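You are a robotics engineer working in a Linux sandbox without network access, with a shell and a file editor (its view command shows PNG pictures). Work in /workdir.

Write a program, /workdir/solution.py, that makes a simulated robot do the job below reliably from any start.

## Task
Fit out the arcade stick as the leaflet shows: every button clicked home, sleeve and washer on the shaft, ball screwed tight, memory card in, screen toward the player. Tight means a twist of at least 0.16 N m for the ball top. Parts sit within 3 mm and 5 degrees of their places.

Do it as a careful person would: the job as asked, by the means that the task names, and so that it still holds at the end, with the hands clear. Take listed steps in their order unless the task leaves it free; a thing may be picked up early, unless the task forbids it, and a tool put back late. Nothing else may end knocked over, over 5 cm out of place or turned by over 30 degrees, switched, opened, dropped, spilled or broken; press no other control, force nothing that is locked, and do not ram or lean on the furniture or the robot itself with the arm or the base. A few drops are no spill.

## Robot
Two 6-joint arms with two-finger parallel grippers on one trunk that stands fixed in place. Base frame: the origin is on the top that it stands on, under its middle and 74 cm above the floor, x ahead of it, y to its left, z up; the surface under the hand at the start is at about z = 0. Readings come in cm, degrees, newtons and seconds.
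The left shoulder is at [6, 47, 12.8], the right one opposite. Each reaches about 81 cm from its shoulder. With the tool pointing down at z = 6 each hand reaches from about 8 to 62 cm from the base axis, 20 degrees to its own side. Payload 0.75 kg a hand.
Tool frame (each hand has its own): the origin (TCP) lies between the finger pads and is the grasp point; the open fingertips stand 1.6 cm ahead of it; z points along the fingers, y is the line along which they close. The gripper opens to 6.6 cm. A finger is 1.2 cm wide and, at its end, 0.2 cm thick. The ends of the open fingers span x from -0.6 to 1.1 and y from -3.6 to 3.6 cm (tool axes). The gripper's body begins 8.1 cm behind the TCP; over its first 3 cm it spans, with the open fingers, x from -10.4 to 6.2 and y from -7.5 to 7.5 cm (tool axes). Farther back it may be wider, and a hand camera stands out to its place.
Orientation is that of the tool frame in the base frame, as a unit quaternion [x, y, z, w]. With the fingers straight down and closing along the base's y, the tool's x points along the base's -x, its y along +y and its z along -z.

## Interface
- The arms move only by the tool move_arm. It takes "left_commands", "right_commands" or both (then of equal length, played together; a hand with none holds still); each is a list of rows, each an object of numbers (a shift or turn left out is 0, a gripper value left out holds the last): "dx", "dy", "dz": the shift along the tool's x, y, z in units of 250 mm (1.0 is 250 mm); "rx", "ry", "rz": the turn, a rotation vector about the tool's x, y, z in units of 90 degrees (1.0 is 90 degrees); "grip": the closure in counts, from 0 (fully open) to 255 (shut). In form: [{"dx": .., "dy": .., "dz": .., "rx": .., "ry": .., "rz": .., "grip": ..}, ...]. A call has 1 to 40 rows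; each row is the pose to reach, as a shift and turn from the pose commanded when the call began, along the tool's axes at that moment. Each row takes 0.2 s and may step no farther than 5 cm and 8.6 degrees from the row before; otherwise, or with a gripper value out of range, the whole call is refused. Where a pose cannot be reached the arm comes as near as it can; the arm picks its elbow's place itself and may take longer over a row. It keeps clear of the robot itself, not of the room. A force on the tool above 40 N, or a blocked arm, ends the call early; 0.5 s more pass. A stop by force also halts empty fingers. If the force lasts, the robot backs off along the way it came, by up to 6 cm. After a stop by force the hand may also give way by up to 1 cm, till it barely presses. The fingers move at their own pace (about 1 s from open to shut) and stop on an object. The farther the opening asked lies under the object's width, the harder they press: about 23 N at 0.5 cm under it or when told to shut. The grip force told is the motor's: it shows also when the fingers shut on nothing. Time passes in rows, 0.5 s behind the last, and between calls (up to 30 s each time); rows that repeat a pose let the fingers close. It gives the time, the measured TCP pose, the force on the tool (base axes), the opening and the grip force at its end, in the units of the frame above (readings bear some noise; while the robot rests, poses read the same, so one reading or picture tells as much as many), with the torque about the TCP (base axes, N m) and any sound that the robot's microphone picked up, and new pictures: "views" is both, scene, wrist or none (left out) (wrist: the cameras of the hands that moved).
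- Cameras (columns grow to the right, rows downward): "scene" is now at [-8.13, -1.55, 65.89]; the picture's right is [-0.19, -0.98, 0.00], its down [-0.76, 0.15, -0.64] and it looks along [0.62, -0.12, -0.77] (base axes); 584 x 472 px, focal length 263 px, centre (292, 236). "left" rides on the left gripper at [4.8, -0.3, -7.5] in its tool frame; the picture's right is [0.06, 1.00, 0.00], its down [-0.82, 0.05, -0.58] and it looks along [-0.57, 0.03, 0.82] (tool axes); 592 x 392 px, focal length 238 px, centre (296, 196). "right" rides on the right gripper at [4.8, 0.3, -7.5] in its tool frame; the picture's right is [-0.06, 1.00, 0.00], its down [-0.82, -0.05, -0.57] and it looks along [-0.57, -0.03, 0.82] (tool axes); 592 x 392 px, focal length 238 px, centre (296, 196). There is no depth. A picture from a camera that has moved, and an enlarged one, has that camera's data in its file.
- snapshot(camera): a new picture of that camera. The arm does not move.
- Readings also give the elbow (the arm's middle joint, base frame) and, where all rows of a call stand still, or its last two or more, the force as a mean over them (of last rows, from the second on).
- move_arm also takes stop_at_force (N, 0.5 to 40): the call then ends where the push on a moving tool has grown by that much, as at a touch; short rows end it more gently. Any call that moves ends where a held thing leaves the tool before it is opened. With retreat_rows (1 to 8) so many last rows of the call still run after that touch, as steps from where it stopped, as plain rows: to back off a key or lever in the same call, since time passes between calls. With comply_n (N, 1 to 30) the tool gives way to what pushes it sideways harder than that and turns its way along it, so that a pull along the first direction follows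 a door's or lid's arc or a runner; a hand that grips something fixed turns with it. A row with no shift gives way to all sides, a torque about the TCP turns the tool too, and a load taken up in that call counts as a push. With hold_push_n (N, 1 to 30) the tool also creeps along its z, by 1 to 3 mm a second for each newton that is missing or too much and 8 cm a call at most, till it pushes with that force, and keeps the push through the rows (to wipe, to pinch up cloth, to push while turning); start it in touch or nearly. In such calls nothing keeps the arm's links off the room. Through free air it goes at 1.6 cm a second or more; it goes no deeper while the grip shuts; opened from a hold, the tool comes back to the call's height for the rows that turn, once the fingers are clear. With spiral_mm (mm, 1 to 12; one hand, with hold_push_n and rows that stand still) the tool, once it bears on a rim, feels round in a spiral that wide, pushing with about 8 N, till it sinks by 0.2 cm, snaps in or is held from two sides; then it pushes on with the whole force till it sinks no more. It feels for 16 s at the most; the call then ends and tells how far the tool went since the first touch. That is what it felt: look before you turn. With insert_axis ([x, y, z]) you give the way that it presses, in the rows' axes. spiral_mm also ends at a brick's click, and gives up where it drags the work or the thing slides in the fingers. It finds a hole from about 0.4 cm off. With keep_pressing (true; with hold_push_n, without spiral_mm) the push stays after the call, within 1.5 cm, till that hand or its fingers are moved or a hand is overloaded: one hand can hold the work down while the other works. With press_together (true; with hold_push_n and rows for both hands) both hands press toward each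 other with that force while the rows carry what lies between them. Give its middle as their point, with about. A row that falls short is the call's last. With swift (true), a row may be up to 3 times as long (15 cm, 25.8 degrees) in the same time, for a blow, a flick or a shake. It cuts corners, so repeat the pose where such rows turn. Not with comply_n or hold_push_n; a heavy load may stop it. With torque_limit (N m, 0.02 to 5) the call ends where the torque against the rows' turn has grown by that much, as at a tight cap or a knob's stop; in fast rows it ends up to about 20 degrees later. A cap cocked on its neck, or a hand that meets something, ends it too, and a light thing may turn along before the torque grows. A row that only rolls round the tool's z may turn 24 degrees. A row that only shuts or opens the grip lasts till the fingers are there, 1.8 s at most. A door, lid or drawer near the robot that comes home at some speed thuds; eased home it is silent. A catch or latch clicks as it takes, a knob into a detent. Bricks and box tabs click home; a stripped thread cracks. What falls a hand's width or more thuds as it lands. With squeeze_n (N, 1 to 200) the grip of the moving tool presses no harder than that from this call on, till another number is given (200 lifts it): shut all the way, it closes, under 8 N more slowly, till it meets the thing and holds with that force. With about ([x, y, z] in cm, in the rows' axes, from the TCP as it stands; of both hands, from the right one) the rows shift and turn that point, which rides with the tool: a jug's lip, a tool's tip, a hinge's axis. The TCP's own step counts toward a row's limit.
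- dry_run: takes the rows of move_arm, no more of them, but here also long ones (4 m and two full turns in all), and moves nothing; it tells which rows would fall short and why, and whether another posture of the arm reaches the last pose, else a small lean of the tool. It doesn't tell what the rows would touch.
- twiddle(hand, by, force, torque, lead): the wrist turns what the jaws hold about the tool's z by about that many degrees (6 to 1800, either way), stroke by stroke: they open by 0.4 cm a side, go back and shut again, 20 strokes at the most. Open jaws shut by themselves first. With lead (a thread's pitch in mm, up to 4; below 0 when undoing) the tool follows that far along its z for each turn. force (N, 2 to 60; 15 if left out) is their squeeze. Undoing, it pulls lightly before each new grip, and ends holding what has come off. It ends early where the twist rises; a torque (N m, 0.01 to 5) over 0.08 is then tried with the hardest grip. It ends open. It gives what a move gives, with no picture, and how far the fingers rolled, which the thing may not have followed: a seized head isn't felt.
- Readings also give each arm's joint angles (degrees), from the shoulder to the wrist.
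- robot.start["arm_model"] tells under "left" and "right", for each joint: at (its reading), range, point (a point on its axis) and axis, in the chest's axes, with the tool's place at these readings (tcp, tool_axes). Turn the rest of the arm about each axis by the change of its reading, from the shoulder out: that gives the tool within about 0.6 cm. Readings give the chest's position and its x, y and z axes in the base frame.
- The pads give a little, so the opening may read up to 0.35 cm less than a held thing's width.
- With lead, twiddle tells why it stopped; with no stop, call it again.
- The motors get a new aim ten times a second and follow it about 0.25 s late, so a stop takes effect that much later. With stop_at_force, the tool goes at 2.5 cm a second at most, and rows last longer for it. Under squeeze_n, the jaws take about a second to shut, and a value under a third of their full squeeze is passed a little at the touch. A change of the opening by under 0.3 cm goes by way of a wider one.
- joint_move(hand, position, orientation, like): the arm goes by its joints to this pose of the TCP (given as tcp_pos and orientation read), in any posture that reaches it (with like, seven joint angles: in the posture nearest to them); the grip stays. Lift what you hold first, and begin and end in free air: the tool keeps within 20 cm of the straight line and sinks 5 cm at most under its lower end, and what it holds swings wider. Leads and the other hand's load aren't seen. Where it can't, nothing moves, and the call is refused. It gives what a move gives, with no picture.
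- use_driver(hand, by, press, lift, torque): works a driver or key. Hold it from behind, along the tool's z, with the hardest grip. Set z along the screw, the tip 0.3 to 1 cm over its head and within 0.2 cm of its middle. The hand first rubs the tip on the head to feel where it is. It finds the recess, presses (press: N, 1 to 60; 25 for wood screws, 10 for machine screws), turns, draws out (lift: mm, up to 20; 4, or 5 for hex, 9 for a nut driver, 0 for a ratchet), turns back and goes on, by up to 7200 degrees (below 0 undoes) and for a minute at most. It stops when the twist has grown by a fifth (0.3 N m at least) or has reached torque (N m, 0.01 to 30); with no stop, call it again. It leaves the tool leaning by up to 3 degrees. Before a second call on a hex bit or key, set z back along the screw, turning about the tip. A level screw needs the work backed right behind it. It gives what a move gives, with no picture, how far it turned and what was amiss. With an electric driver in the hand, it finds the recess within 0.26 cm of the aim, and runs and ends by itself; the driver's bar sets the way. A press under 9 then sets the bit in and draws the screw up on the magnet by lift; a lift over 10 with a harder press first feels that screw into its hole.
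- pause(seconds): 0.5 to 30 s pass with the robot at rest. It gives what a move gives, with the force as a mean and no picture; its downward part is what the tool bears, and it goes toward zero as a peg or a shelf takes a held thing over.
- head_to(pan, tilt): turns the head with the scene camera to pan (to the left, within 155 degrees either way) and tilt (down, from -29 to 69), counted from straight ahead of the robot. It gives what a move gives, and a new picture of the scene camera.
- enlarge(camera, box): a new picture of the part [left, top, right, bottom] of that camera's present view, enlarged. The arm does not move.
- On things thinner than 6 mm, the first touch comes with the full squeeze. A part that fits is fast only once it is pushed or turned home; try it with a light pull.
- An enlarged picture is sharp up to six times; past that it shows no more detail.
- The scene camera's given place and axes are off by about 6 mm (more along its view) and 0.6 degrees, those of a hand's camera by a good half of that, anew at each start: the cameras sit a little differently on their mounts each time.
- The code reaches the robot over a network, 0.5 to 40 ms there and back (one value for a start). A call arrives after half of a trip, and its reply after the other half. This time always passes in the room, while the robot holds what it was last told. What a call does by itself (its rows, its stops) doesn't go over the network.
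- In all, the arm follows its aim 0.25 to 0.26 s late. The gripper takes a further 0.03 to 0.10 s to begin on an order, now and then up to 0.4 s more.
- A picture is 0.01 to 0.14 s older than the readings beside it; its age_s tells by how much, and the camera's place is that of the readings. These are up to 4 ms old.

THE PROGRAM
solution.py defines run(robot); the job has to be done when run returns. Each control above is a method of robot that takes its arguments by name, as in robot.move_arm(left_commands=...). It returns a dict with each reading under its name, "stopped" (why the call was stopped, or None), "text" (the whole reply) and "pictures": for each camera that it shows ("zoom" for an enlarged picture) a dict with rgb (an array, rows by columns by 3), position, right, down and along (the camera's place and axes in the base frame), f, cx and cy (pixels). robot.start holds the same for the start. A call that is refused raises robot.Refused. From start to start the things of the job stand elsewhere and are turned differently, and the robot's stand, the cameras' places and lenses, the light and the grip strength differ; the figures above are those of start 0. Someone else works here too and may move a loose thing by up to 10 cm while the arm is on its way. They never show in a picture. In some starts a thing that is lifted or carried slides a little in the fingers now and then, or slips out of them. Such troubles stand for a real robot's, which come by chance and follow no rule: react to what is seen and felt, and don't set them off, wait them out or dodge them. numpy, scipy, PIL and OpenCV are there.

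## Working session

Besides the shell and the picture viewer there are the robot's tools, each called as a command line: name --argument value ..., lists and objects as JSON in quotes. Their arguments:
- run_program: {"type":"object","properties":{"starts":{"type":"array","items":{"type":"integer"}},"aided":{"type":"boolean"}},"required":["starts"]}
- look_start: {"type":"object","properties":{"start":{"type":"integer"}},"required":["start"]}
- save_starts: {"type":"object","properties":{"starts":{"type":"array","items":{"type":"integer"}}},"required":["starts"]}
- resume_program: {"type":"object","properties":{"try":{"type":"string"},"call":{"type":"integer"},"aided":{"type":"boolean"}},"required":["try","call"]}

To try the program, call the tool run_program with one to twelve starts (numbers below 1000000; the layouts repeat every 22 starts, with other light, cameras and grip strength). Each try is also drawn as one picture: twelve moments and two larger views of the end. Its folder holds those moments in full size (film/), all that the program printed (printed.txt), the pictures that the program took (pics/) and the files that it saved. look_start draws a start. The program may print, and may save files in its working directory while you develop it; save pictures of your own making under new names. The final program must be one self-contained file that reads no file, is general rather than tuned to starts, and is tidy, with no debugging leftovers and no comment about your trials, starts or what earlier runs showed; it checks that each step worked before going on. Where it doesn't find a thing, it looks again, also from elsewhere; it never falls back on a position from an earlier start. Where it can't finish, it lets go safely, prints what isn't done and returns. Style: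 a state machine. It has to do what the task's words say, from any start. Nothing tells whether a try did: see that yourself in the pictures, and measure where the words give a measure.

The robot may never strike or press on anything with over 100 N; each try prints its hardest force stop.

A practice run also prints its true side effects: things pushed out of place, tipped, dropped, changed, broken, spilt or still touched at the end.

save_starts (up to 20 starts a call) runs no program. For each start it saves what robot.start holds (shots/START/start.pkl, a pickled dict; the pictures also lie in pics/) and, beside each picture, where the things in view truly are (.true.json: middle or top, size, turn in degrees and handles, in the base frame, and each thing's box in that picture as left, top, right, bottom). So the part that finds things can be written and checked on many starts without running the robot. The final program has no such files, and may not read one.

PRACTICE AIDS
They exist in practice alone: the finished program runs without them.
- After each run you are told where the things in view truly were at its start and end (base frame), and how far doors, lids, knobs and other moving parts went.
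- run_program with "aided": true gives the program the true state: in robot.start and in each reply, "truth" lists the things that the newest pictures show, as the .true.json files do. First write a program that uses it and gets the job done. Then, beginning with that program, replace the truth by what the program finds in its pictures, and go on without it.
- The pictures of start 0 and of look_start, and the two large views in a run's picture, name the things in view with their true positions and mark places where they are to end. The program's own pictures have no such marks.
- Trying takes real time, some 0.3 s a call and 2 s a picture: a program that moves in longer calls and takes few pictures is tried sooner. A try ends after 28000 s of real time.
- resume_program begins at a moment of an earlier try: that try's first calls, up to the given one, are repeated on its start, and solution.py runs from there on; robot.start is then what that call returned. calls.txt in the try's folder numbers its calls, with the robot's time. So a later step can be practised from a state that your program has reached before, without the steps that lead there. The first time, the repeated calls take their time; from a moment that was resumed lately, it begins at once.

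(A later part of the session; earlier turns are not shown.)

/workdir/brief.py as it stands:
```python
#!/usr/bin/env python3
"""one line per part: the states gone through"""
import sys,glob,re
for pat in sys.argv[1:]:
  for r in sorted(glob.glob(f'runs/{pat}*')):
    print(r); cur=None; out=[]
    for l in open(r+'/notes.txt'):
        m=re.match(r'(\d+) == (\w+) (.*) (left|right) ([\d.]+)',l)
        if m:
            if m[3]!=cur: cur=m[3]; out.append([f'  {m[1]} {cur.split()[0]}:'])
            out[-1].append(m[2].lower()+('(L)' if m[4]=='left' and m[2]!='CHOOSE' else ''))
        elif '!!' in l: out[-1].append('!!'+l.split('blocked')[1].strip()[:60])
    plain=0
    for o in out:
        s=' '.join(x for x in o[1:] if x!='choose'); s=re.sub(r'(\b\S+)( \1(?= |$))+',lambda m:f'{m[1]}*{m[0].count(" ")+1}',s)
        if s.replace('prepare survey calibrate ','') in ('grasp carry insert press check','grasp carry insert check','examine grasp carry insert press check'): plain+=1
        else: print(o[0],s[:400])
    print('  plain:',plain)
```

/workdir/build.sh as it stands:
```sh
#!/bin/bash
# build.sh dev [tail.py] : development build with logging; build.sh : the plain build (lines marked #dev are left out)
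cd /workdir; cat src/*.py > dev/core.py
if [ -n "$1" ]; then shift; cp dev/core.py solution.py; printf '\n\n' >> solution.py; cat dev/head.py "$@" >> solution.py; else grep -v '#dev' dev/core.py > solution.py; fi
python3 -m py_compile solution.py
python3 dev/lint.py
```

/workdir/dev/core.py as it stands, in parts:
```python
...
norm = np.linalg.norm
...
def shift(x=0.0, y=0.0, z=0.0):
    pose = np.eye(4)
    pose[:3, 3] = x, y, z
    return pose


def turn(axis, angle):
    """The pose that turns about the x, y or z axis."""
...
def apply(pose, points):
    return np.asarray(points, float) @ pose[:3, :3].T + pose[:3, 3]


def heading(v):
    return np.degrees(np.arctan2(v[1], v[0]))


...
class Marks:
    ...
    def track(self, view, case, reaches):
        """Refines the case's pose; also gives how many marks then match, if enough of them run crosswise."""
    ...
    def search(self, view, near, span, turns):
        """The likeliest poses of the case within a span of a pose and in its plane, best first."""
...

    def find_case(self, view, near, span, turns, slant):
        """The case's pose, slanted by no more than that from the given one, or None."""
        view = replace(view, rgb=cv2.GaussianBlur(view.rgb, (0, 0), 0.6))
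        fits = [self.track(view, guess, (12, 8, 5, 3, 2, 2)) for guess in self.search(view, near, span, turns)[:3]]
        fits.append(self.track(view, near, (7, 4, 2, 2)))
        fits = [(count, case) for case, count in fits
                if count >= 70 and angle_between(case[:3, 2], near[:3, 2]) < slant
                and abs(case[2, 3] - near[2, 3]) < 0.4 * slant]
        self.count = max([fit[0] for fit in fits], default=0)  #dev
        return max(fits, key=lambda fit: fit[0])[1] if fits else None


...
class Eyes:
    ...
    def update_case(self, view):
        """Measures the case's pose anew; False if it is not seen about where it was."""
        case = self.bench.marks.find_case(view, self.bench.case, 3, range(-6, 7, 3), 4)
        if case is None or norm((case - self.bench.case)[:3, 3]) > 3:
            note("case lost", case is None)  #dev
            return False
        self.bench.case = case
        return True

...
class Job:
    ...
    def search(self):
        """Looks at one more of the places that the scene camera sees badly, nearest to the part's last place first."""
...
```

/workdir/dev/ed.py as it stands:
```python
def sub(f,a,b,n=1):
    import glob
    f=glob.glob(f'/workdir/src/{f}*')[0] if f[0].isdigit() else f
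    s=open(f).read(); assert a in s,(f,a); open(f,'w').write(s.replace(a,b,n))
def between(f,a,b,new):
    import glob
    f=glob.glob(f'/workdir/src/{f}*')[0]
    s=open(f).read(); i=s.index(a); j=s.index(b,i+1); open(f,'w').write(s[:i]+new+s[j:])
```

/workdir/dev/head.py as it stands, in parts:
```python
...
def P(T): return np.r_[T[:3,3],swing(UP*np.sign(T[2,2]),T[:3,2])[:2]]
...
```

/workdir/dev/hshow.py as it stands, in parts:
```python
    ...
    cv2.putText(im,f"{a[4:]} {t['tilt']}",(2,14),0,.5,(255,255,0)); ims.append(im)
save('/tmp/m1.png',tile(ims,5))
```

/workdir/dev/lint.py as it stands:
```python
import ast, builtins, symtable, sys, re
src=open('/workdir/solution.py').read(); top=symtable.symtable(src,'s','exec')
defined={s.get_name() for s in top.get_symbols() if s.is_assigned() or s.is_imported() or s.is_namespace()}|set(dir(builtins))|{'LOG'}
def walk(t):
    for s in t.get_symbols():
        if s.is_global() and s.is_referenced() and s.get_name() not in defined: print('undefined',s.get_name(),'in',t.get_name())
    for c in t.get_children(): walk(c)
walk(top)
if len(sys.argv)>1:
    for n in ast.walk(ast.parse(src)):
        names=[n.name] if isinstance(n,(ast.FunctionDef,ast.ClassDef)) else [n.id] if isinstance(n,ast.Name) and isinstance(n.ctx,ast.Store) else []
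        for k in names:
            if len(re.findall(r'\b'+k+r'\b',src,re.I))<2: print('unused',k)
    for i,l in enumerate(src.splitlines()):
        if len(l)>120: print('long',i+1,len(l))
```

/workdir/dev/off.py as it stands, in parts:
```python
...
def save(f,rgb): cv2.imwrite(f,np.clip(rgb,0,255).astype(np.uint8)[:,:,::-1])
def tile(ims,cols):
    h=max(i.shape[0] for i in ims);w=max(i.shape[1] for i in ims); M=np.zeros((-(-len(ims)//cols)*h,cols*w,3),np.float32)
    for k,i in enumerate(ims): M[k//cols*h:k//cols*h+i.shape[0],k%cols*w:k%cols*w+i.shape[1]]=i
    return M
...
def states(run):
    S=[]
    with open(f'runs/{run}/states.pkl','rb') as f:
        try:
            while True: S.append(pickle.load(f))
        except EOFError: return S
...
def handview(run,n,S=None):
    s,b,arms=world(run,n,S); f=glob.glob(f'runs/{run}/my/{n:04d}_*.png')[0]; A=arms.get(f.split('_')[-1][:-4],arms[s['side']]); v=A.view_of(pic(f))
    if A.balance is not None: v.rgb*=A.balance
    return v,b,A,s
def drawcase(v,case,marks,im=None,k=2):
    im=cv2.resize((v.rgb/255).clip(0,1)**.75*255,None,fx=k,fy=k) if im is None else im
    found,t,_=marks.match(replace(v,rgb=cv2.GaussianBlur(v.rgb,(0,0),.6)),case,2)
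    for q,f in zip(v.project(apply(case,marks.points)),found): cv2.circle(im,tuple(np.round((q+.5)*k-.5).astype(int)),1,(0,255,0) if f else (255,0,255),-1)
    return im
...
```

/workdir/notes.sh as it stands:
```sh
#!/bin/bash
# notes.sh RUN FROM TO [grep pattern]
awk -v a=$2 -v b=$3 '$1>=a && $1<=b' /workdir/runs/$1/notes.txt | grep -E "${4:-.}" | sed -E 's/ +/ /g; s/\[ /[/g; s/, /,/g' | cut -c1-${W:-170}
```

run_program --starts '[66,67,68,69,70,71,72,95,74,75,76,53]' --aided false

```text
start 66: the program ran to its end; ended at 840 s after 530 calls; force stops 0; side effects: none; picture: runs/041_start66/film.png
truly, at the start (base frame, cm): arcade stick case middle [26.4, -18.9, 4.5], turned 179.0 degrees; shaft sleeve middle [36.0, 13.1, 1.3], turned -81.0 degrees; dust washer middle [25.0, -3.0, 1.9], turned -89.0 degrees; memory card middle [33.3, 17.3, 3.3], turned 4.0 degrees; large red button middle [43.9, -41.3, 1.5], turned -6.0 degrees; large yellow button middle [48.3, -21.7, 1.5], turned 59.0 degrees; large green button middle [36.5, -37.3, 1.5], turned -29.0 degrees; large blue button middle [41.8, -3.7, 1.5], turned 20.0 degrees; large white button middle [47.4, -31.8, 1.5], turned -69.0 degrees; large purple button middle [16.5, -38.0, 1.5], turned -53.0 degrees; small orange button middle [37.5, 1.7, 1.5], turned 71.0 degrees; small pink button middle [47.1, -8.2, 1.5], turned -80.0 degrees; ball top middle [47.7, -1.9, 1.6], turned 18.0 degrees; new fan middle [28.3, 35.5, 2.8], turned -90.0 degrees; red scrap tray middle [41.3, 34.0, 1.3], turned -90.0 degrees; leaflet middle [64.1, 53.0, 13.3], turned -90.0 degrees
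truly, at the end (base frame, cm): arcade stick case middle [26.4, -18.9, 4.5], turned 180.0 degrees; shaft sleeve middle [35.2, -17.7, 6.6], turned -99.0 degrees; dust washer middle [35.2, -17.7, 5.4], turned -43.0 degrees; memory card middle [28.6, -25.1, 5.0], turned 180.0 degrees; large red button middle [25.6, -14.3, 4.6], turned 17.0 degrees; large yellow button middle [21.8, -15.5, 4.6], turned 56.0 degrees; large green button middle [18.0, -15.5, 4.6], turned 5.0 degrees; large blue button middle [24.9, -18.3, 4.6], turned 39.0 degrees; large white button middle [21.1, -19.5, 4.6], turned -65.0 degrees; large purple button middle [17.3, -19.5, 4.6], turned -25.0 degrees; small orange button middle [19.5, -25.0, 4.6], turned 71.0 degrees; small pink button middle [15.7, -25.0, 4.6], turned -56.0 degrees; ball top middle [35.2, -17.7, 9.7], turned 76.0 degrees; new fan middle [28.3, 35.5, 2.8], turned -90.0 degrees; fan holder middle [28.3, 35.5, 0.9], turned -90.0 degrees; memory module middle [25.0, -62.5, 2.4], turned 0.0 degrees
The arcade stick is fitted out.

start 67: the program ran to its end; ended at 789 s after 520 calls; force stops 0; side effects: none; picture: runs/041_start67/film.png
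truly, at the start (base frame, cm): arcade stick case middle [29.2, -13.5, 4.5], turned -89.0 degrees; shaft sleeve middle [22.8, 15.9, 1.3], turned -179.0 degrees; dust washer middle [25.4, 4.8, 1.9], turned -90.0 degrees; memory card middle [43.6, -5.8, 3.3], turned 135.0 degrees; large red button middle [44.8, -15.6, 1.5], turned -73.0 degrees; large yellow button middle [15.3, -30.3, 1.5], turned 115.0 degrees; large green button middle [35.8, -46.3, 1.5], turned 92.0 degrees; large blue button middle [16.2, -2.1, 1.5], turned -87.0 degrees; large white button middle [42.2, -27.9, 1.5], turned -176.0 degrees; large purple button middle [16.3, -16.6, 1.5], turned 75.0 degrees; small orange button middle [39.4, -34.1, 1.5], turned 125.0 degrees; small pink button middle [2.0, -33.5, 1.5], turned 80.0 degrees; ball top middle [42.8, 0.7, 1.6], turned -175.0 degrees; leaflet middle [59.2, 53.0, 13.3], turned -90.0 degrees; red scrap tray middle [36.3, 34.0, 1.3], turned -90.0 degrees; new fan middle [23.3, 35.5, 2.8], turned -90.0 degrees
truly, at the end (base frame, cm): arcade stick case middle [28.9, -13.7, 4.5], turned -88.0 degrees; shaft sleeve middle [27.4, -5.0, 6.6], turned 173.0 degrees; dust washer middle [27.4, -5.0, 5.4], turned -148.0 degrees; memory card middle [35.0, -11.3, 5.0], turned -88.0 degrees; large red button middle [24.4, -14.7, 4.6], turned -73.0 degrees; large yellow button middle [25.8, -18.4, 4.6], turned 91.0 degrees; large green button middle [25.9, -22.2, 4.6], turned 149.0 degrees; large blue button middle [28.4, -15.2, 4.6], turned -29.0 degrees; large white button middle [29.8, -19.0, 4.6], turned -141.0 degrees; large purple button middle [30.0, -22.8, 4.6], turned 19.0 degrees; small orange button middle [35.4, -20.3, 4.6], turned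 148.0 degrees; small pink button middle [35.5, -24.1, 4.6], turned 19.0 degrees; ball top middle [27.4, -4.9, 9.7], turned -52.0 degrees; new fan middle [23.3, 35.5, 2.8], turned -90.0 degrees; red scrap tray middle [36.3, 34.0, 1.3], turned -90.0 degrees; fan holder middle [23.3, 35.5, 0.9], turned -90.0 degrees
The arcade stick is fitted out.

start 68: the program ran to its end; ended at 1149 s after 501 calls; force stops 0; side effects: none; picture: runs/041_start68/film.png
truly, at the start (base frame, cm): arcade stick case middle [35.6, -19.1, 4.5], turned -94.0 degrees; shaft sleeve middle [33.1, 12.3, 1.3], turned -136.0 degrees; dust washer middle [33.2, 0.6, 1.9], turned -84.0 degrees; memory card middle [46.1, 1.9, 3.3], turned -125.0 degrees; large red button middle [20.1, -49.0, 1.5], turned 37.0 degrees; large yellow button middle [55.7, -43.7, 1.5], turned 157.0 degrees; large green button middle [48.8, -22.4, 1.5], turned 3.0 degrees; large blue button middle [12.7, -18.2, 1.5], turned 138.0 degrees; large white button middle [31.8, -55.5, 1.5], turned -152.0 degrees; large purple button middle [38.9, -41.8, 1.5], turned 137.0 degrees; small orange button middle [37.7, -51.1, 1.5], turned 172.0 degrees; small pink button middle [21.9, -37.4, 1.5], turned 24.0 degrees; ball top middle [20.5, -1.2, 1.6], turned -109.0 degrees; peg holder middle [33.2, 0.6, 1.2], turned -84.0 degrees; new fan middle [28.3, 30.5, 2.8], turned -90.0 degrees; fan holder middle [28.3, 30.5, 0.9], turned -90.0 degrees
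truly, at the end (base frame, cm): arcade stick case middle [29.7, -18.2, 4.5], turned -92.0 degrees; shaft sleeve middle [33.1, 12.3, 1.3], turned -136.0 degrees; dust washer middle [33.2, 0.6, 1.9], turned -84.0 degrees; memory card middle [46.1, 1.9, 3.3], turned -125.0 degrees; large red button middle [20.1, -49.0, 1.5], turned 37.0 degrees; large yellow button middle [55.7, -43.7, 1.5], turned 157.0 degrees; large green button middle [48.8, -22.4, 1.5], turned 3.0 degrees; large blue button middle [12.7, -18.2, 1.5], turned 138.0 degrees; large white button middle [31.8, -55.5, 1.5], turned -152.0 degrees; large purple button middle [44.0, -43.5, 1.5], turned 124.0 degrees; small orange button middle [37.7, -51.1, 1.5], turned 172.0 degrees; small pink button middle [21.9, -37.4, 1.5], turned 24.0 degrees; ball top middle [20.5, -1.2, 1.6], turned -109.0 degrees; new fan middle [28.3, 30.5, 2.8], turned -90.0 degrees; fan holder middle [28.3, 30.5, 0.9], turned -90.0 degrees; red scrap tray middle [41.3, 29.0, 1.3], turned -90.0 degrees
purple button: no progress in CARRY
Not done: purple button, white button, blue button, green button, yellow button, red button, pink button, orange button, memory card, sleeve, washer, ball top

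start 69: the program ran to its end; ended at 816 s after 540 calls; force stops 0; side effects: none; picture: runs/041_start69/film.png
truly, at the start (base frame, cm): arcade stick case middle [27.4, -16.9, 4.5], turned -93.0 degrees; shaft sleeve middle [31.9, 3.3, 1.3], turned -131.0 degrees; dust washer middle [15.2, 7.1, 1.9], turned -93.0 degrees; memory card middle [43.2, 16.2, 3.3], turned -34.0 degrees; large red button middle [50.7, -38.3, 1.5], turned 165.0 degrees; large yellow button middle [42.5, -22.8, 1.5], turned 5.0 degrees; large green button middle [20.3, -42.3, 1.5], turned 80.0 degrees; large blue button middle [26.5, -35.3, 1.5], turned 112.0 degrees; large white button middle [43.2, -47.9, 1.5], turned 18.0 degrees; large purple button middle [34.4, -40.8, 1.5], turned 163.0 degrees; small orange button middle [11.2, -17.5, 1.5], turned 4.0 degrees; small pink button middle [40.9, -33.1, 1.5], turned -64.0 degrees; ball top middle [42.2, 4.4, 1.6], turned 15.0 degrees; leaflet middle [59.1, 53.0, 13.3], turned -90.0 degrees; red scrap tray middle [36.3, 34.0, 1.3], turned -90.0 degrees; new fan middle [23.3, 35.5, 2.8], turned -90.0 degrees
truly, at the end (base frame, cm): arcade stick case middle [27.4, -16.9, 4.5], turned -93.0 degrees; shaft sleeve middle [26.6, -8.1, 6.6], turned -145.0 degrees; dust washer middle [26.6, -8.1, 5.4], turned -159.0 degrees; memory card middle [33.7, -15.1, 5.0], turned -93.0 degrees; large red button middle [22.7, -17.5, 4.6], turned -30.0 degrees; large yellow button middle [23.8, -21.3, 4.6], turned 4.0 degrees; large green button middle [23.6, -25.1, 4.6], turned 120.0 degrees; large blue button middle [26.7, -18.4, 4.6], turned 108.0 degrees; large white button middle [27.8, -22.3, 4.6], turned 71.0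 degrees; large purple button middle [27.6, -26.0, 4.6], turned -172.0 degrees; small orange button middle [33.2, -24.0, 4.6], turned -37.0 degrees; small pink button middle [33.0, -27.8, 4.6], turned -35.0 degrees; ball top middle [26.6, -8.1, 9.7], turned 116.0 degrees; new fan middle [23.3, 35.5, 2.8], turned -90.0 degrees; fan holder middle [23.3, 35.5, 0.9], turned -90.0 degrees; red scrap tray middle [36.3, 34.0, 1.3], turned -90.0 degrees
The arcade stick is fitted out.

start 70: the program ran to its end; ended at 669 s after 465 calls; force stops 0; side effects: none; picture: runs/041_start70/film.png
truly, at the start (base frame, cm): arcade stick case middle [31.2, -12.3, 4.5], turned -87.0 degrees; shaft sleeve middle [49.4, -2.7, 1.3], turned 60.0 degrees; dust washer middle [30.4, 11.0, 1.9], turned -84.0 degrees; memory card middle [48.9, -16.0, 3.3], turned 4.0 degrees; large red button middle [25.3, -30.2, 1.5], turned 169.0 degrees; large yellow button middle [13.5, -32.1, 1.5], turned -110.0 degrees; large green button middle [37.4, -48.4, 1.5], turned -56.0 degrees; large blue button middle [15.2, -14.3, 1.5], turned -97.0 degrees; large white button middle [48.4, -44.9, 1.5], turned 138.0 degrees; large purple button middle [45.0, -23.0, 1.5], turned 116.0 degrees; small orange button middle [32.3, -42.2, 1.5], turned 53.0 degrees; small pink button middle [42.8, -31.8, 1.5], turned 72.0 degrees; ball top middle [51.5, 12.8, 1.6], turned -164.0 degrees; peg holder middle [30.4, 11.0, 1.2], turned -84.0 degrees; processor fan middle [40.0, -63.5, 0.8], turned -90.0 degrees; memory module middle [25.0, -62.6, 2.4], turned 0.0 degrees
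truly, at the end (base frame, cm): arcade stick case middle [31.2, -12.2, 4.5], turned -87.0 degrees; shaft sleeve middle [29.5, -3.4, 6.6], turned 41.0 degrees; dust washer middle [29.4, -3.4, 5.4], turned -143.0 degrees; memory card middle [37.3, -9.6, 5.0], turned -87.0 degrees; large red button middle [26.6, -13.2, 4.6], turned 150.0 degrees; large yellow button middle [28.1, -16.9, 4.6], turned -139.0 degrees; large green button middle [28.4, -20.7, 4.6], turned 5.0 degrees; large blue button middle [30.7, -13.7, 4.6], turned -104.0 degrees; large white button middle [32.2, -17.4, 4.6], turned -176.0 degrees; large purple button middle [32.4, -21.2, 4.6], turned 140.0 degrees; small orange button middle [37.8, -18.6, 4.6], turned 105.0 degrees; small pink button middle [38.0, -22.4, 4.6], turned 103.0 degrees; ball top middle [29.5, -3.4, 9.7], turned -144.0 degrees; new fan middle [28.3, 35.5, 2.8], turned -90.0 degrees; fan holder middle [28.3, 35.5, 0.9], turned -90.0 degrees; memory module middle [25.0, -62.6, 2.4], turned 0.0 degrees
The arcade stick is fitted out.

start 71: the program ran to its end; ended at 755 s after 519 calls; force stops 0; side effects: none; picture: runs/041_start71/film.png
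truly, at the start (base frame, cm): arcade stick case middle [27.8, -13.4, 4.5], turned -89.0 degrees; shaft sleeve middle [8.6, -18.0, 1.3], turned -26.0 degrees; dust washer middle [23.4, 10.6, 1.9], turned -94.0 degrees; memory card middle [38.1, 9.7, 3.3], turned -110.0 degrees; large red button middle [13.1, -30.5, 1.5], turned 118.0 degrees; large yellow button middle [29.9, -32.2, 1.5], turned -99.0 degrees; large green button middle [25.8, -46.8, 1.5], turned -51.0 degrees; large blue button middle [53.7, -43.9, 1.5], turned -171.0 degrees; large white button middle [40.0, -36.1, 1.5], turned 150.0 degrees; large purple button middle [13.5, -10.9, 1.5], turned 54.0 degrees; small orange button middle [25.0, -38.8, 1.5], turned 1.0 degrees; small pink button middle [40.8, -17.1, 1.5], turned -130.0 degrees; ball top middle [11.2, 2.7, 1.6], turned -14.0 degrees; leaflet middle [59.1, 53.0, 13.3], turned -90.0 degrees; red scrap tray middle [36.3, 34.0, 1.3], turned -90.0 degrees; new fan middle [23.3, 35.5, 2.8], turned -90.0 degrees
truly, at the end (base frame, cm): arcade stick case middle [27.6, -13.4, 4.5], turned -88.0 degrees; shaft sleeve middle [26.1, -4.7, 6.6], turned -95.0 degrees; dust washer middle [26.1, -4.7, 5.4], turned -162.0 degrees; memory card middle [33.7, -11.0, 5.0], turned -88.0 degrees; large red button middle [23.1, -14.4, 4.6], turned 96.0 degrees; large yellow button middle [24.5, -18.1, 4.6], turned -113.0 degrees; large green button middle [24.6, -21.9, 4.6], turned -9.0 degrees; large blue button middle [27.1, -14.9, 4.6], turned -124.0 degrees; large white button middle [28.5, -18.7, 4.6], turned 171.0 degrees; large purple button middle [28.7, -22.5, 4.6], turned 5.0 degrees; small orange button middle [34.1, -20.0, 4.6], turned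 22.0 degrees; small pink button middle [34.2, -23.8, 4.6], turned -96.0 degrees; ball top middle [26.1, -4.7, 9.7], turned 107.0 degrees; new fan middle [23.3, 35.5, 2.8], turned -90.0 degrees; fan holder middle [23.3, 35.5, 0.9], turned -90.0 degrees; red scrap tray middle [36.3, 34.0, 1.3], turned -90.0 degrees
The arcade stick is fitted out.

start 72: the program ran to its end; ended at 725 s after 503 calls; force stops 0; side effects: none; picture: runs/041_start72/film.png
truly, at the start (base frame, cm): arcade stick case middle [31.9, -17.3, 4.5], turned -89.0 degrees; shaft sleeve middle [19.3, -18.5, 1.3], turned -38.0 degrees; dust washer middle [39.8, 1.6, 1.9], turned -86.0 degrees; memory card middle [44.9, -24.5, 3.3], turned 83.0 degrees; large red button middle [40.6, -39.2, 1.5], turned 123.0 degrees; large yellow button middle [46.3, -36.2, 1.5], turned -175.0 degrees; large green button middle [13.7, -25.6, 1.5], turned -136.0 degrees; large blue button middle [18.5, -48.3, 1.5], turned -72.0 degrees; large white button middle [42.9, -50.6, 1.5], turned 9.0 degrees; large purple button middle [52.1, -42.4, 1.5], turned 37.0 degrees; small orange button middle [22.9, -35.3, 1.5], turned -94.0 degrees; small pink button middle [34.3, -44.2, 1.5], turned -144.0 degrees; ball top middle [27.4, 10.1, 1.6], turned -127.0 degrees; leaflet middle [64.2, 48.0, 13.3], turned -90.0 degrees; new fan middle [28.3, 30.5, 2.8], turned -90.0 degrees; red scrap tray middle [41.3, 29.0, 1.3], turned -90.0 degrees
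truly, at the end (base frame, cm): arcade stick case middle [31.9, -17.3, 4.5], turned -89.0 degrees; shaft sleeve middle [30.5, -8.6, 6.6], turned -33.0 degrees; dust washer middle [30.5, -8.5, 5.4], turned -132.0 degrees; memory card middle [38.1, -15.0, 5.0], turned 91.0 degrees; large red button middle [27.3, -18.2, 4.6], turned 164.0 degrees; large yellow button middle [28.6, -22.0, 4.6], turned -156.0 degrees; large green button middle [28.7, -25.8, 4.6], turned -146.0 degrees; large blue button middle [31.3, -18.9, 4.6], turned -31.0 degrees; large white button middle [32.7, -22.6, 4.6], turned 72.0 degrees; large purple button middle [32.7, -26.4, 4.6], turned -1.0 degrees; small orange button middle [38.2, -24.0, 4.6], turned -115.0 degrees; small pink button middle [38.2, -27.8, 4.6], turned -116.0 degrees; ball top middle [30.5, -8.6, 9.7], turned -36.0 degrees; new fan middle [28.3, 30.5, 2.8], turned -90.0 degrees; fan holder middle [28.3, 30.5, 0.9], turned -90.0 degrees; memory module middle [25.0, -67.5, 2.4], turned 0.0 degrees
The arcade stick is fitted out.

start 95: the program ran to its end; ended at 1507 s after 832 calls; force stops 6, the hardest at 44 N; side effects: none; picture: runs/041_start95/film.png
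truly, at the start (base frame, cm): arcade stick case middle [27.9, -13.1, 4.5], turned -91.0 degrees; shaft sleeve middle [37.6, 7.8, 1.3], turned 62.0 degrees; dust washer middle [22.1, 10.2, 1.9], turned -95.0 degrees; memory card middle [5.6, -8.4, 3.3], turned -109.0 degrees; large red button middle [18.3, -37.8, 1.5], turned 8.0 degrees; large yellow button middle [30.6, -31.8, 1.5], turned 65.0 degrees; large green button middle [44.0, -32.6, 1.5], turned -86.0 degrees; large blue button middle [42.3, -26.1, 1.5], turned -7.0 degrees; large white button middle [44.2, -18.2, 1.5], turned 87.0 degrees; large purple button middle [38.4, -34.6, 1.5], turned -1.0 degrees; small orange button middle [44.3, -13.1, 1.5], turned 111.0 degrees; small pink button middle [27.7, -43.5, 1.5], turned 45.0 degrees; ball top middle [36.9, 13.8, 1.6], turned 13.0 degrees; peg holder middle [22.1, 10.2, 1.2], turned -95.0 degrees; leaflet middle [58.7, -11.0, 13.3], turned -92.0 degrees; memory module middle [20.0, -62.5, 2.4], turned 0.0 degrees
truly, at the end (base frame, cm): arcade stick case middle [32.5, -31.5, 4.5], turned -84.0 degrees; shaft sleeve middle [30.3, -22.9, 6.6], turned -62.0 degrees; dust washer middle [30.4, -22.9, 5.4], turned -91.0 degrees; memory card middle [38.3, -28.6, 5.0], turned -84.0 degrees; large red button middle [28.0, -32.8, 4.6], turned 16.0 degrees; large yellow button middle [29.7, -36.4, 4.6], turned 48.0 degrees; large green button middle [30.1, -40.2, 4.6], turned -95.0 degrees; large blue button middle [32.1, -33.0, 4.6], turned 26.0 degrees; large white button middle [33.8, -36.7, 4.6], turned 100.0 degrees; large purple button middle [34.2, -40.5, 4.6], turned 30.0 degrees; small orange button middle [39.4, -37.6, 4.6], turned 108.0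 degrees; small pink button middle [39.8, -41.3, 4.6], turned 85.0 degrees; ball top middle [30.3, -22.9, 9.7], turned 4.0 degrees; new fan middle [23.3, 35.5, 2.8], turned -90.0 degrees; red scrap tray middle [36.3, 34.0, 1.3], turned -90.0 degrees; fan holder middle [23.3, 35.5, 0.9], turned -90.0 degrees
ball top: PUT_DOWN was cut short (stopped in row 38 (right hand): the held thing left the tool; the commanded pose is now the measured one)
ball top: PUT_DOWN was cut short (stopped in row 22 (right hand): the force on the tool passed its limit at 44 N (the readings are from after the stop); the commanded pose is now the measured one)
ball top: PUT_DOWN was cut short (stopped in row 12 (right hand): the force on the tool passed its limit at 41 N (the readings are from after the stop); the commanded pose is now the measured one)
ball top: PUT_DOWN was cut short (stopped in row 8 (right hand): the force on the tool passed its limit at 44 N (the readings are from after the stop); the commanded pose is now the measured one)
ball top: PUT_DOWN was cut short (stopped in row 33 (right hand): the force on the tool passed its limit at 40 N (the readings are from after the stop); the commanded pose is now the measured one)
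ball top: PUT_DOWN was cut short (stopped in row 22 (right hand): the held thing left the tool; the commanded pose is now the measured one)
ball top: PUT_DOWN was cut short (stopped in row 22 (right hand): the force on the tool passed its limit at 40 N (the readings are from after the stop); the commanded pose is now the measured one)
ball top: PUT_DOWN was cut short (stopped in row 11 (right hand): the force on the tool passed its limit at 40 N (the readings are from after the stop); the commanded pose is now the measured one)
ball top: PUT_DOWN was cut short (stopped in row 6 (right hand): the held thing left the tool; the commanded pose is now the measured one)
The arcade stick is fitted out.

start 74: the program ran to its end; ended at 746 s after 510 calls; force stops 0; side effects: none; picture: runs/041_start74/film.png
truly, at the start (base frame, cm): arcade stick case middle [32.6, -14.6, 4.5], turned -83.0 degrees; shaft sleeve middle [47.3, 0.7, 1.3], turned 3.0 degrees; dust washer middle [34.1, 9.0, 1.9], turned -98.0 degrees; memory card middle [41.0, 21.3, 3.3], turned -116.0 degrees; large red button middle [31.9, -49.2, 1.5], turned 55.0 degrees; large yellow button middle [35.8, -36.4, 1.5], turned 127.0 degrees; large green button middle [47.9, -16.7, 1.5], turned 122.0 degrees; large blue button middle [15.6, -29.5, 1.5], turned -109.0 degrees; large white button middle [47.2, -48.1, 1.5], turned 105.0 degrees; large purple button middle [17.4, -17.3, 1.5], turned -133.0 degrees; small orange button middle [28.5, -41.8, 1.5], turned 179.0 degrees; small pink button middle [47.8, -33.0, 1.5], turned 152.0 degrees; ball top middle [49.4, -9.2, 1.6], turned -90.0 degrees; peg holder middle [34.1, 9.0, 1.2], turned -98.0 degrees; new fan middle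 [28.3, 35.5, 2.8], turned -90.0 degrees; red scrap tray middle [41.3, 34.0, 1.3], turned -90.0 degrees
truly, at the end (base frame, cm): arcade stick case middle [32.6, -14.4, 4.5], turned -83.0 degrees; shaft sleeve middle [30.3, -5.8, 6.6], turned -20.0 degrees; dust washer middle [30.3, -5.8, 5.4], turned -142.0 degrees; memory card middle [38.5, -11.5, 5.0], turned -83.0 degrees; large red button middle [28.2, -15.7, 4.6], turned 131.0 degrees; large yellow button middle [29.9, -19.4, 4.6], turned 171.0 degrees; large green button middle [30.4, -23.1, 4.6], turned 112.0 degrees; large blue button middle [32.2, -16.0, 4.6], turned -54.0 degrees; large white button middle [34.0, -19.6, 4.6], turned 153.0 degrees; large purple button middle [34.4, -23.3, 4.6], turned -159.0 degrees; small orange button middle [39.6, -20.4, 4.6], turned -146.0 degrees; small pink button middle [40.1, -24.2, 4.6], turned 176.0 degrees; ball top middle [30.4, -5.8, 9.7], turned -8.0 degrees; new fan middle [28.3, 35.5, 2.8], turned -90.0 degrees; fan holder middle [28.3, 35.5, 0.9], turned -90.0 degrees; memory module middle [25.0, -62.5, 2.4], turned 0.0 degrees
The arcade stick is fitted out.

start 75: the program ran to its end; ended at 926 s after 586 calls; force stops 0; side effects: none; picture: runs/041_start75/film.png
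truly, at the start (base frame, cm): arcade stick case middle [29.1, -15.8, 4.5], turned -93.0 degrees; shaft sleeve middle [9.1, 7.5, 0.7], turned 73.0 degrees; dust washer middle [18.9, 5.4, 1.9], turned -85.0 degrees; memory card middle [17.2, 14.2, 3.3], turned 179.0 degrees; large red button middle [13.7, -10.7, 1.5], turned 45.0 degrees; large yellow button middle [41.4, -34.8, 1.5], turned -36.0 degrees; large green button middle [13.8, -35.9, 1.5], turned -69.0 degrees; large blue button middle [45.2, -24.4, 1.5], turned -9.0 degrees; large white button middle [10.5, -23.8, 1.5], turned -60.0 degrees; large purple button middle [43.6, -14.4, 1.5], turned -148.0 degrees; small orange button middle [27.6, -46.8, 1.5], turned 7.0 degrees; small pink button middle [39.1, 4.7, 1.5], turned 2.0 degrees; ball top middle [25.3, 0.1, 1.7], turned -17.0 degrees; leaflet middle [59.1, 53.0, 13.3], turned -90.0 degrees; red scrap tray middle [36.3, 34.0, 1.3], turned -90.0 degrees; new fan middle [23.3, 35.5, 2.8], turned -90.0 degrees
truly, at the end (base frame, cm): arcade stick case middle [29.0, -15.8, 4.5], turned -93.0 degrees; shaft sleeve middle [28.3, -7.0, 6.6], turned -26.0 degrees; dust washer middle [28.3, -6.9, 5.4], turned -147.0 degrees; memory card middle [35.3, -13.9, 5.0], turned -93.0 degrees; large red button middle [24.4, -16.4, 4.6], turned 10.0 degrees; large yellow button middle [25.5, -20.3, 4.6], turned -17.0 degrees; large green button middle [25.3, -24.1, 4.6], turned -81.0 degrees; large blue button middle [28.4, -17.3, 4.6], turned -12.0 degrees; large white button middle [29.5, -21.2, 4.6], turned -80.0 degrees; large purple button middle [29.3, -24.9, 4.6], turned -148.0 degrees; small orange button middle [34.9, -22.9, 4.6], turned 31.0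 degrees; small pink button middle [34.7, -26.7, 4.6], turned 11.0 degrees; ball top middle [28.2, -7.0, 9.7], turned 89.0 degrees; new fan middle [23.3, 35.5, 2.8], turned -90.0 degrees; fan holder middle [23.3, 35.5, 0.9], turned -90.0 degrees; red scrap tray middle [36.3, 34.0, 1.3], turned -90.0 degrees
The arcade stick is fitted out.

start 76: the program ran to its end; ended at 691 s after 455 calls; force stops 0; side effects: none; picture: runs/041_start76/film.png
truly, at the start (base frame, cm): arcade stick case middle [23.6, -13.4, 4.5], turned -102.0 degrees; dust washer middle [25.1, 10.5, 1.9], turned -105.0 degrees; memory card middle [42.5, 4.2, 3.3], turned -82.0 degrees; large red button middle [27.0, -37.9, 1.5], turned 146.0 degrees; large yellow button middle [42.7, -33.8, 1.5], turned 24.0 degrees; large green button middle [17.0, -34.7, 1.5], turned 65.0 degrees; large blue button middle [41.6, -41.1, 1.5], turned 78.0 degrees; large white button middle [51.4, -33.2, 1.5], turned 156.0 degrees; large purple button middle [24.5, -46.4, 1.5], turned -12.0 degrees; small orange button middle [35.8, -34.8, 1.5], turned -118.0 degrees; small pink button middle [40.8, -24.6, 1.5], turned 166.0 degrees; ball top middle [42.3, -6.8, 1.6], turned -48.0 degrees; leaflet middle [59.2, 53.0, 13.3], turned -90.0 degrees; red scrap tray middle [36.3, 34.0, 1.3], turned -90.0 degrees; new fan middle [23.3, 35.5, 2.8], turned -90.0 degrees; fan holder middle [23.3, 35.5, 0.9], turned -90.0 degrees
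truly, at the end (base frame, cm): arcade stick case middle [23.4, -13.6, 4.5], turned -102.0 degrees; shaft sleeve middle [24.0, -4.7, 6.6], turned -173.0 degrees; dust washer middle [24.0, -4.7, 5.4], turned -117.0 degrees; memory card middle [29.9, -12.7, 5.0], turned -102.0 degrees; large red button middle [18.8, -13.4, 4.6], turned -134.0 degrees; large yellow button middle [19.2, -17.4, 4.6], turned 40.0 degrees; large green button middle [18.5, -21.1, 4.6], turned 53.0 degrees; large blue button middle [22.5, -14.9, 4.6], turned 125.0 degrees; large white button middle [23.0, -18.9, 4.6], turned 125.0 degrees; large purple button middle [22.2, -22.6, 4.6], turned 36.0 degrees; small orange button middle [28.1, -21.5, 4.6], turned -86.0 degrees; small pink button middle [27.3, -25.2, 4.6], turned 180.0 degrees; ball top middle [24.1, -4.7, 9.7], turned 75.0 degrees; new fan middle [23.3, 35.5, 2.8], turned -90.0 degrees; red scrap tray middle [36.3, 34.0, 1.3], turned -90.0 degrees; fan holder middle [23.3, 35.5, 0.9], turned -90.0 degrees
The arcade stick is fitted out.

start 53: the program ran to its end; ended at 897 s after 551 calls; force stops 0; side effects: none; picture: runs/041_start53/film.png
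truly, at the start (base frame, cm): arcade stick case middle [29.1, -15.8, 4.5], turned -93.0 degrees; shaft sleeve middle [9.1, 7.5, 0.7], turned 73.0 degrees; dust washer middle [18.9, 5.4, 1.9], turned -85.0 degrees; memory card middle [17.2, 14.2, 3.3], turned 179.0 degrees; large red button middle [13.7, -10.7, 1.5], turned 45.0 degrees; large yellow button middle [41.4, -34.8, 1.5], turned -36.0 degrees; large green button middle [13.8, -35.9, 1.5], turned -69.0 degrees; large blue button middle [45.2, -24.5, 1.5], turned -9.0 degrees; large white button middle [10.5, -23.8, 1.5], turned -60.0 degrees; large purple button middle [43.6, -14.4, 1.5], turned -148.0 degrees; small orange button middle [27.6, -46.8, 1.5], turned 7.0 degrees; small pink button middle [39.1, 4.7, 1.5], turned 2.0 degrees; ball top middle [25.3, 0.1, 1.7], turned -17.0 degrees; peg holder middle [18.9, 5.4, 1.2], turned -85.0 degrees; leaflet middle [59.8, -16.0, 13.3], turned -89.0 degrees; processor fan middle [35.0, -63.5, 0.8], turned -90.0 degrees
truly, at the end (base frame, cm): arcade stick case middle [29.1, -15.8, 4.5], turned -93.0 degrees; shaft sleeve middle [28.3, -7.0, 6.6], turned -27.0 degrees; dust washer middle [28.3, -7.0, 5.4], turned -149.0 degrees; memory card middle [35.4, -13.9, 5.0], turned -93.0 degrees; large red button middle [24.5, -16.4, 4.6], turned 31.0 degrees; large yellow button middle [25.6, -20.3, 4.6], turned -14.0 degrees; large green button middle [25.4, -24.0, 4.6], turned -61.0 degrees; large blue button middle [28.4, -17.3, 4.6], turned 14.0 degrees; large white button middle [29.5, -21.2, 4.6], turned -83.0 degrees; large purple button middle [29.3, -24.9, 4.6], turned -148.0 degrees; small orange button middle [34.9, -22.9, 4.6], turned 43.0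 degrees; small pink button middle [34.7, -26.7, 4.6], turned -21.0 degrees; ball top middle [28.3, -7.0, 9.7], turned 42.0 degrees; new fan middle [23.3, 35.5, 2.8], turned -90.0 degrees; fan holder middle [23.3, 35.5, 0.9], turned -90.0 degrees; red scrap tray middle [36.3, 34.0, 1.3], turned -90.0 degrees
The arcade stick is fitted out.
```

```bash
cd /workdir; ./brief.py 041 | cut -c1-260; W=170 ./notes.sh 041_start68 0 50
```

```text
runs/041_start53
  321 sleeve: grasp put_down grasp carry insert check
  406 ball: examine grasp put_down examine grasp put_down examine grasp carry insert thread screw*7 tighten check finish
  plain: 10
runs/041_start66
  272 memory: examine calibrate(L)*2 grasp(L) put_down(L) examine(L) grasp carry insert press check
  411 ball: examine grasp put_down examine grasp carry insert thread screw*7 tighten check finish
  plain: 10
runs/041_start67
  0 purple: prepare survey calibrate grasp survey grasp carry insert press check
  335 sleeve: calibrate(L) grasp(L) carry(L) insert(L) check(L)
  402 ball: examine grasp put_down examine grasp carry insert thread screw*7 tighten check finish
  plain: 9
runs/041_start68
  0 purple: prepare survey calibrate grasp carry insert carry insert carry insert put_down grasp carry insert carry insert carry insert put_down grasp carry insert carry insert carry insert put_down grasp carry insert carry insert carry insert put_down grasp c
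  plain: 0
runs/041_start69
  301 memory: examine calibrate(L) grasp(L) put_down(L) examine(L) grasp carry insert press check
  426 ball: examine grasp put_down examine grasp carry insert thread screw*7 tighten check finish
  plain: 10
runs/041_start70
  376 ball: examine calibrate(L) examine(L) grasp(L) carry(L) insert(L) thread(L) screw(L)*7 tighten(L) check(L) finish(L)
  plain: 11
runs/041_start71
  77 blue: grasp*2 carry insert press check
  400 ball: examine grasp put_down examine grasp carry insert thread screw*7 tighten check finish
  plain: 10
runs/041_start72
  381 ball: examine grasp put_down examine grasp carry insert thread screw*7 tighten check finish
  plain: 11
runs/041_start74
  84 blue: grasp survey grasp carry insert press check
  301 memory: examine calibrate(L) examine(L) grasp(L) put_down(L) examine(L) grasp carry insert press check
  434 ball: examine grasp carry insert thread screw*7 tighten check finish
  plain: 9
runs/041_start75
  206 pink: grasp carry insert press check*2 survey grasp carry insert press check
  349 sleeve: grasp put_down grasp carry insert check
  437 ball: examine grasp put_down examine grasp put_down examine grasp carry insert thread screw*7 tighten check finish
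  plain: 9
runs/041_start76
  303 sleeve: calibrate(L) grasp(L) carry(L) insert(L) check(L)
  340 washer: grasp(L) carry(L) insert(L) check(L)
  372 ball: examine(L) grasp carry insert thread screw*7 tighten check finish
  plain: 9
runs/041_start95
  320 sleeve: calibrate(L) grasp(L) carry(L) insert(L) check(L)
  355 washer: grasp(L) carry(L) insert(L) check(L)
  385 ball: examine(L) grasp(L) carry(L) insert(L) thread(L) screw(L)*9 tighten(L) check(L)*2 survey(L) examine(L) grasp put_down !!stopped in row 38 (right hand): the held thing left the tool recover survey examine grasp put_down !!stopped in row 22 (right ha
  plain: 9
0 == PREPARE purple button right 0.0
2 == SURVEY purple button right 3.5
7 survey True {'ball t': [19.7,-2.1,0.0],'yellow': [54.3,-45.2,0.0],'red bu': [18.6,-50.0,0.0],'blue b': [11.6,-19.1,0.0],'orange': [36.1,-52.3,0.0],'pink b': [20.6,-38.5
7 == CHOOSE purple button right 3.5
7 choose 0.0 right 0.0 [37.73 -42.95 3.07 0. -0. ]
7 == CALIBRATE purple button right 3.5
13 calib right [0.39 -0.39 0.53 -2.13 -1.19 1.89 0.08 -0.09 0.02 -0.75 1.33 0.2 0.09 0.05] mount [5. 0.65 -7.96] 1.0 res [0.02 0.04 0.02]
13 == CHOOSE purple button right 26.7
13 choose 0.0 right 0.0 [37.73 -42.95 3.07 0. -0. ]
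13 == GRASP purple button right 26.7
15 locate True 0.97 0.97 [39.09 -42.07 0. 0. -0. ] []
17 locate False 0 0.94 [39.11 -42.09 0. 0. -0. ] []
21 gripped [-0.08 0.02 -0.05 -0.23 0.91] 3.17 3.35 hold [0.12 -0.03 3.02 -0.1 -0.93]
23 held [0.11 -0.02 3.03 0.82 -0.11] 0.87 3.17
23 == CARRY purple button right 46.8
23 carry 0.1 [34.5 -29.38 7.68 0.69 0.45] [31.26 2.81 116.78 0.95 60.44 5.81]
25 held [0.13 0.01 2.96 -0.15 -1.77] 0.8 3.17
25 == INSERT purple button right 50.1
28 held [0.13 0.01 2.97 -0.27 -1.1 ] 0.8 3.17
30 aimed [-0.05 0.17 0.72 -1.12 -0.73]
31 lowered [0.07 0.05 -0.05 -2.11 -1.48] [-0.5 -1.1 3.1] []
34 swept [-0.11 0.3 -0.09 0.59 0.29] [0.9 0.3 5.8] []
37 swept [-0.16 0.26 -0.09 0.6 0.29] [2.7 1.6 6.7] []
40 swept [-0.17 0.26 -0.08 0.64 0.54] [1.2 -0.5 6. ] []
40 tipped 0.8362959819528388 []
41 down 0.33 0.32 [1.9 1.4 6.8]
42 down 0.0 0.64 [-0.8 -0.8 12. ]
42 == CARRY purple button right 93.8
42 carry 0.0 [34.4 -28.56 7.66 0.09 -0.28] [33.07 3.26 116.25 -0.09 60.21 5.45]
44 held [0.23 0.02 2.95 -0.42 0.69] 0.83 3.17
44 == INSERT purple button right 95.8
47 held [0.23 0.02 2.97 -0.51 1.32] 0.74 3.17
50 aimed [-0.15 0.1 0.62 -1.44 -0.68]
```

```bash
cd /workdir && cat > /tmp/t.py <<'EOF'
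from off import *
run='041_start68'; ims=[]
for n in (25,27):
    v,b,A,s=handview(run,n); print('belief',P(b.case),heading(b.case[:,0]))
    view = replace(v, rgb=cv2.GaussianBlur(v.rgb, (0, 0), 0.6))
    for g in b.marks.search(view,b.case,3,range(-6,7,3))[:3]+b.marks.search(view,b.case,11,range(-21,22,3))[:2]:
        c,k=b.marks.track(view,g,(12,8,5,3,2,2)); print(P(g),heading(g[:,0]).round(),P(c),heading(c[:,0]).round(1),k)
    c=b.marks.find_case(v,b.case,3,range(-6,7,3),4); print(P(c),b.marks.count)
    ims.append(drawcase(v,c,b.marks,k=1))
save('/tmp/m1.png',tile(ims,2))
EOF
rm -f /tmp/m?.png; ./py /tmp/t.py; grep -E "aimed|lowered" runs/041_start68/notes.txt | head -16
```

```text
belief [ 34.45 -20.28   5.3    0.     0.  ] -94.88594735092472
[ 33.93 -19.43   5.3    0.     0.  ] -92.0 [ 33.92 -19.53   5.42   0.15  -0.41] -92.4 88
[ 33.74 -19.21   5.3    0.     0.  ] -89.0 [ 33.87 -19.09   4.89   2.89   1.74] -90.7 47
[ 36.55 -19.25   5.3    0.     0.  ] -98.0 [ 36.55 -19.15   5.     1.99  -1.29] -96.3 20
[ 29.97 -18.69   5.3    0.     0.  ] -92.0 [ 29.95 -18.66   5.39   0.19   0.14] -92.4 263
[ 30.17 -18.71   5.3    0.     0.  ] -95.0 [ 29.95 -18.66   5.39   0.19   0.14] -92.4 263
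[ 33.92 -19.53   5.42   0.15  -0.41] 88
belief [ 33.92 -19.53   5.42   0.15  -0.41] -92.38296605443742
[ 33.92 -19.53   5.42   0.15  -0.41] -92.0 [ 33.92 -19.52   5.51   0.84  -1.13] -92.3 93
[ 33.73 -19.32   5.42   0.15  -0.41] -89.0 [ 33.91 -19.52   5.52   0.83  -1.16] -92.3 91
[ 34.11 -19.74   5.42   0.15  -0.41] -95.0 [ 33.91 -19.52   5.51   0.84  -1.14] -92.3 93
[ 29.95 -18.76   5.39   0.15  -0.41] -92.0 [ 29.95 -18.67   5.42   0.14   0.11] -92.4 215
[ 30.15 -18.77   5.4    0.15  -0.41] -95.0 [ 29.95 -18.67   5.42   0.14   0.11] -92.4 215
[ 33.92 -19.52   5.51   0.84  -1.13] 93
30 aimed [-0.05  0.17  0.72 -1.12 -0.73]
31 lowered [ 0.07  0.05 -0.05 -2.11 -1.48] [-0.5 -1.1  3.1] []
50 aimed [-0.15  0.1   0.62 -1.44 -0.68]
51 lowered [-0.08  0.05 -0.01 -2.33 -1.3 ] [-2.2 -2.1  1.1] []
67 aimed [-0.1   0.04  0.45 -1.43 -0.42]
68 lowered [-0.06 -0.05 -0.03 -2.12 -0.86] [-1.7 -0.5  4.3] []
102 aimed [-0.06  0.16  0.64 -0.9  -0.04]
103 lowered [ 0.    0.08 -0.06 -1.75 -0.68] [-0.8 -0.7  1.4] []
119 aimed [-0.01  0.1   0.43 -0.05  1.26]
120 lowered [ 0.02  0.05 -0.07 -0.68  0.94] [-1.4 -1.   4.6] []
136 aimed [ 0.    0.11  0.66  0.09 -0.02]
137 lowered [ 0.05 -0.03 -0.01 -0.8  -0.65] [-2.1 -0.9 -0.2] []
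170 aimed [-0.03  0.11  0.56  0.58  0.72]
171 lowered [-0.    0.04 -0.08 -0.3   0.09] [-2.1 -1.8  2. ] []
189 aimed [-0.12  0.12  0.7  -0.31  0.35]
190 lowered [-0.05  0.03  0.01 -1.28 -0.41] [-0.4 -0.8  3.5] []
```

View /tmp/m1.png

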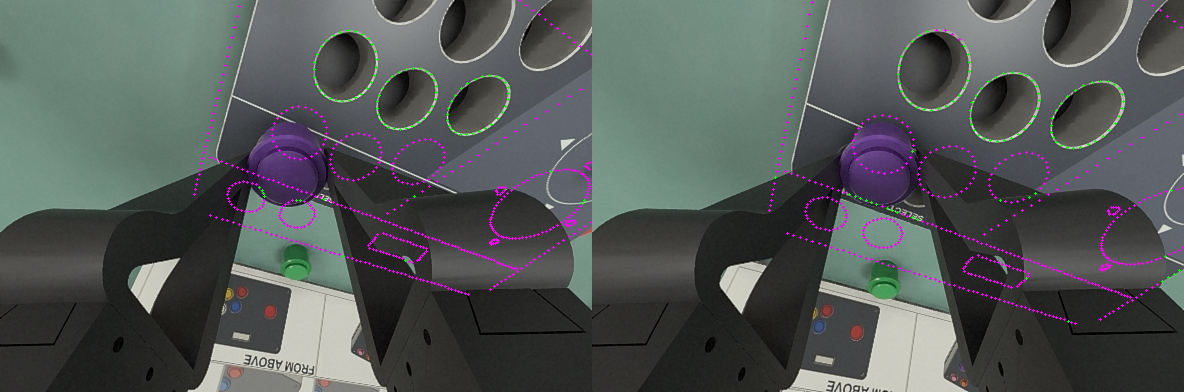

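```bash
cd /workdir && cat > /tmp/e.py <<'EOF'
from ed import *
sub('20','''    def find_case(self, view, near, span, turns, slant):
        """The case's pose, slanted by no more than that from the given one, or None."""
        view = replace(view, rgb=cv2.GaussianBlur(view.rgb, (0, 0), 0.6))
        fits = [self.track(view, guess, (12, 8, 5, 3, 2, 2)) for guess in self.search(view, near, span, turns)[:3]]
''','''    def find_case(self, view, near, span, turns, slant):
        """The case's pose, slanted by no more than that from the given one, or None."""
        view = replace(view, rgb=cv2.GaussianBlur(view.rgb, (0, 0), 0.6))
        guesses = self.search(view, near, span, turns)[:3] + self.search(view, near, 3, range(-6, 7, 3))[:2]
        fits = [self.track(view, guess, (12, 8, 5, 3, 2, 2)) for guess in guesses]
''')
sub('60','self.bench.case, 3, range(-6, 7, 3), 4)','self.bench.case, 12, range(-18, 19, 3), 4)')
EOF
./py /tmp/e.py; ./build.sh dev; cat > dev/chk_case.py <<'EOF'
from off import *
from multiprocessing import Pool
cv2.setNumThreads(1); core.note=lambda *a:None
def job(run):
    S=states(run); rng=np.random.default_rng(1); out=[]
    for s,s2 in zip(S,S[1:]):
        if s['state'] not in ('CARRY','CHECK','SCREW'): continue
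        fs=[n for n in range(s['n']+1,s2['n']+1) if os.path.exists(f"runs/{run}/my/{n:04d}_{s['side']}.png")]
        if not fs: continue
        v,b,A,_=handview(run,fs[-1],S); ref=s2['case']
        t=time.process_time(); c=b.marks.find_case(v,b.case,12,range(-18,19,3),4); t=time.process_time()-t; k=b.marks.count
        e=np.nan if c is None else norm((c-ref)[:3,3])
        a=rng.uniform(0,360); near=shift(*apply(turn('z',a),[rng.uniform(3,9),0,0]))@ref@turn('z',rng.uniform(-10,10))
        c=b.marks.find_case(v,near,12,range(-18,19,3),4); e2=np.nan if c is None else norm((c-ref)[:3,3])
        if not e<.1 or not e2<.2: print(run,fs[-1],s['state'],s['part'],round(e,2),k,round(e2,2),b.marks.count,flush=True)
        out.append((t,k))
    return out
with Pool() as P_: R=np.vstack(P_.map(job,[os.path.basename(r) for a in sys.argv[1:] for r in sorted(glob.glob(f'runs/{a}*'))],1))
print(len(R),R.mean(0),np.percentile(R[:,1],[0,1,5,50]))
EOF
time ./py dev/chk_case.py 041_start6[679] 041_start7
```

```text
282 [  0.51 264.74] [101.   131.48 151.05 253.  ]
real	3m23.250s
user	4m27.926s
sys	0m21.661s
```

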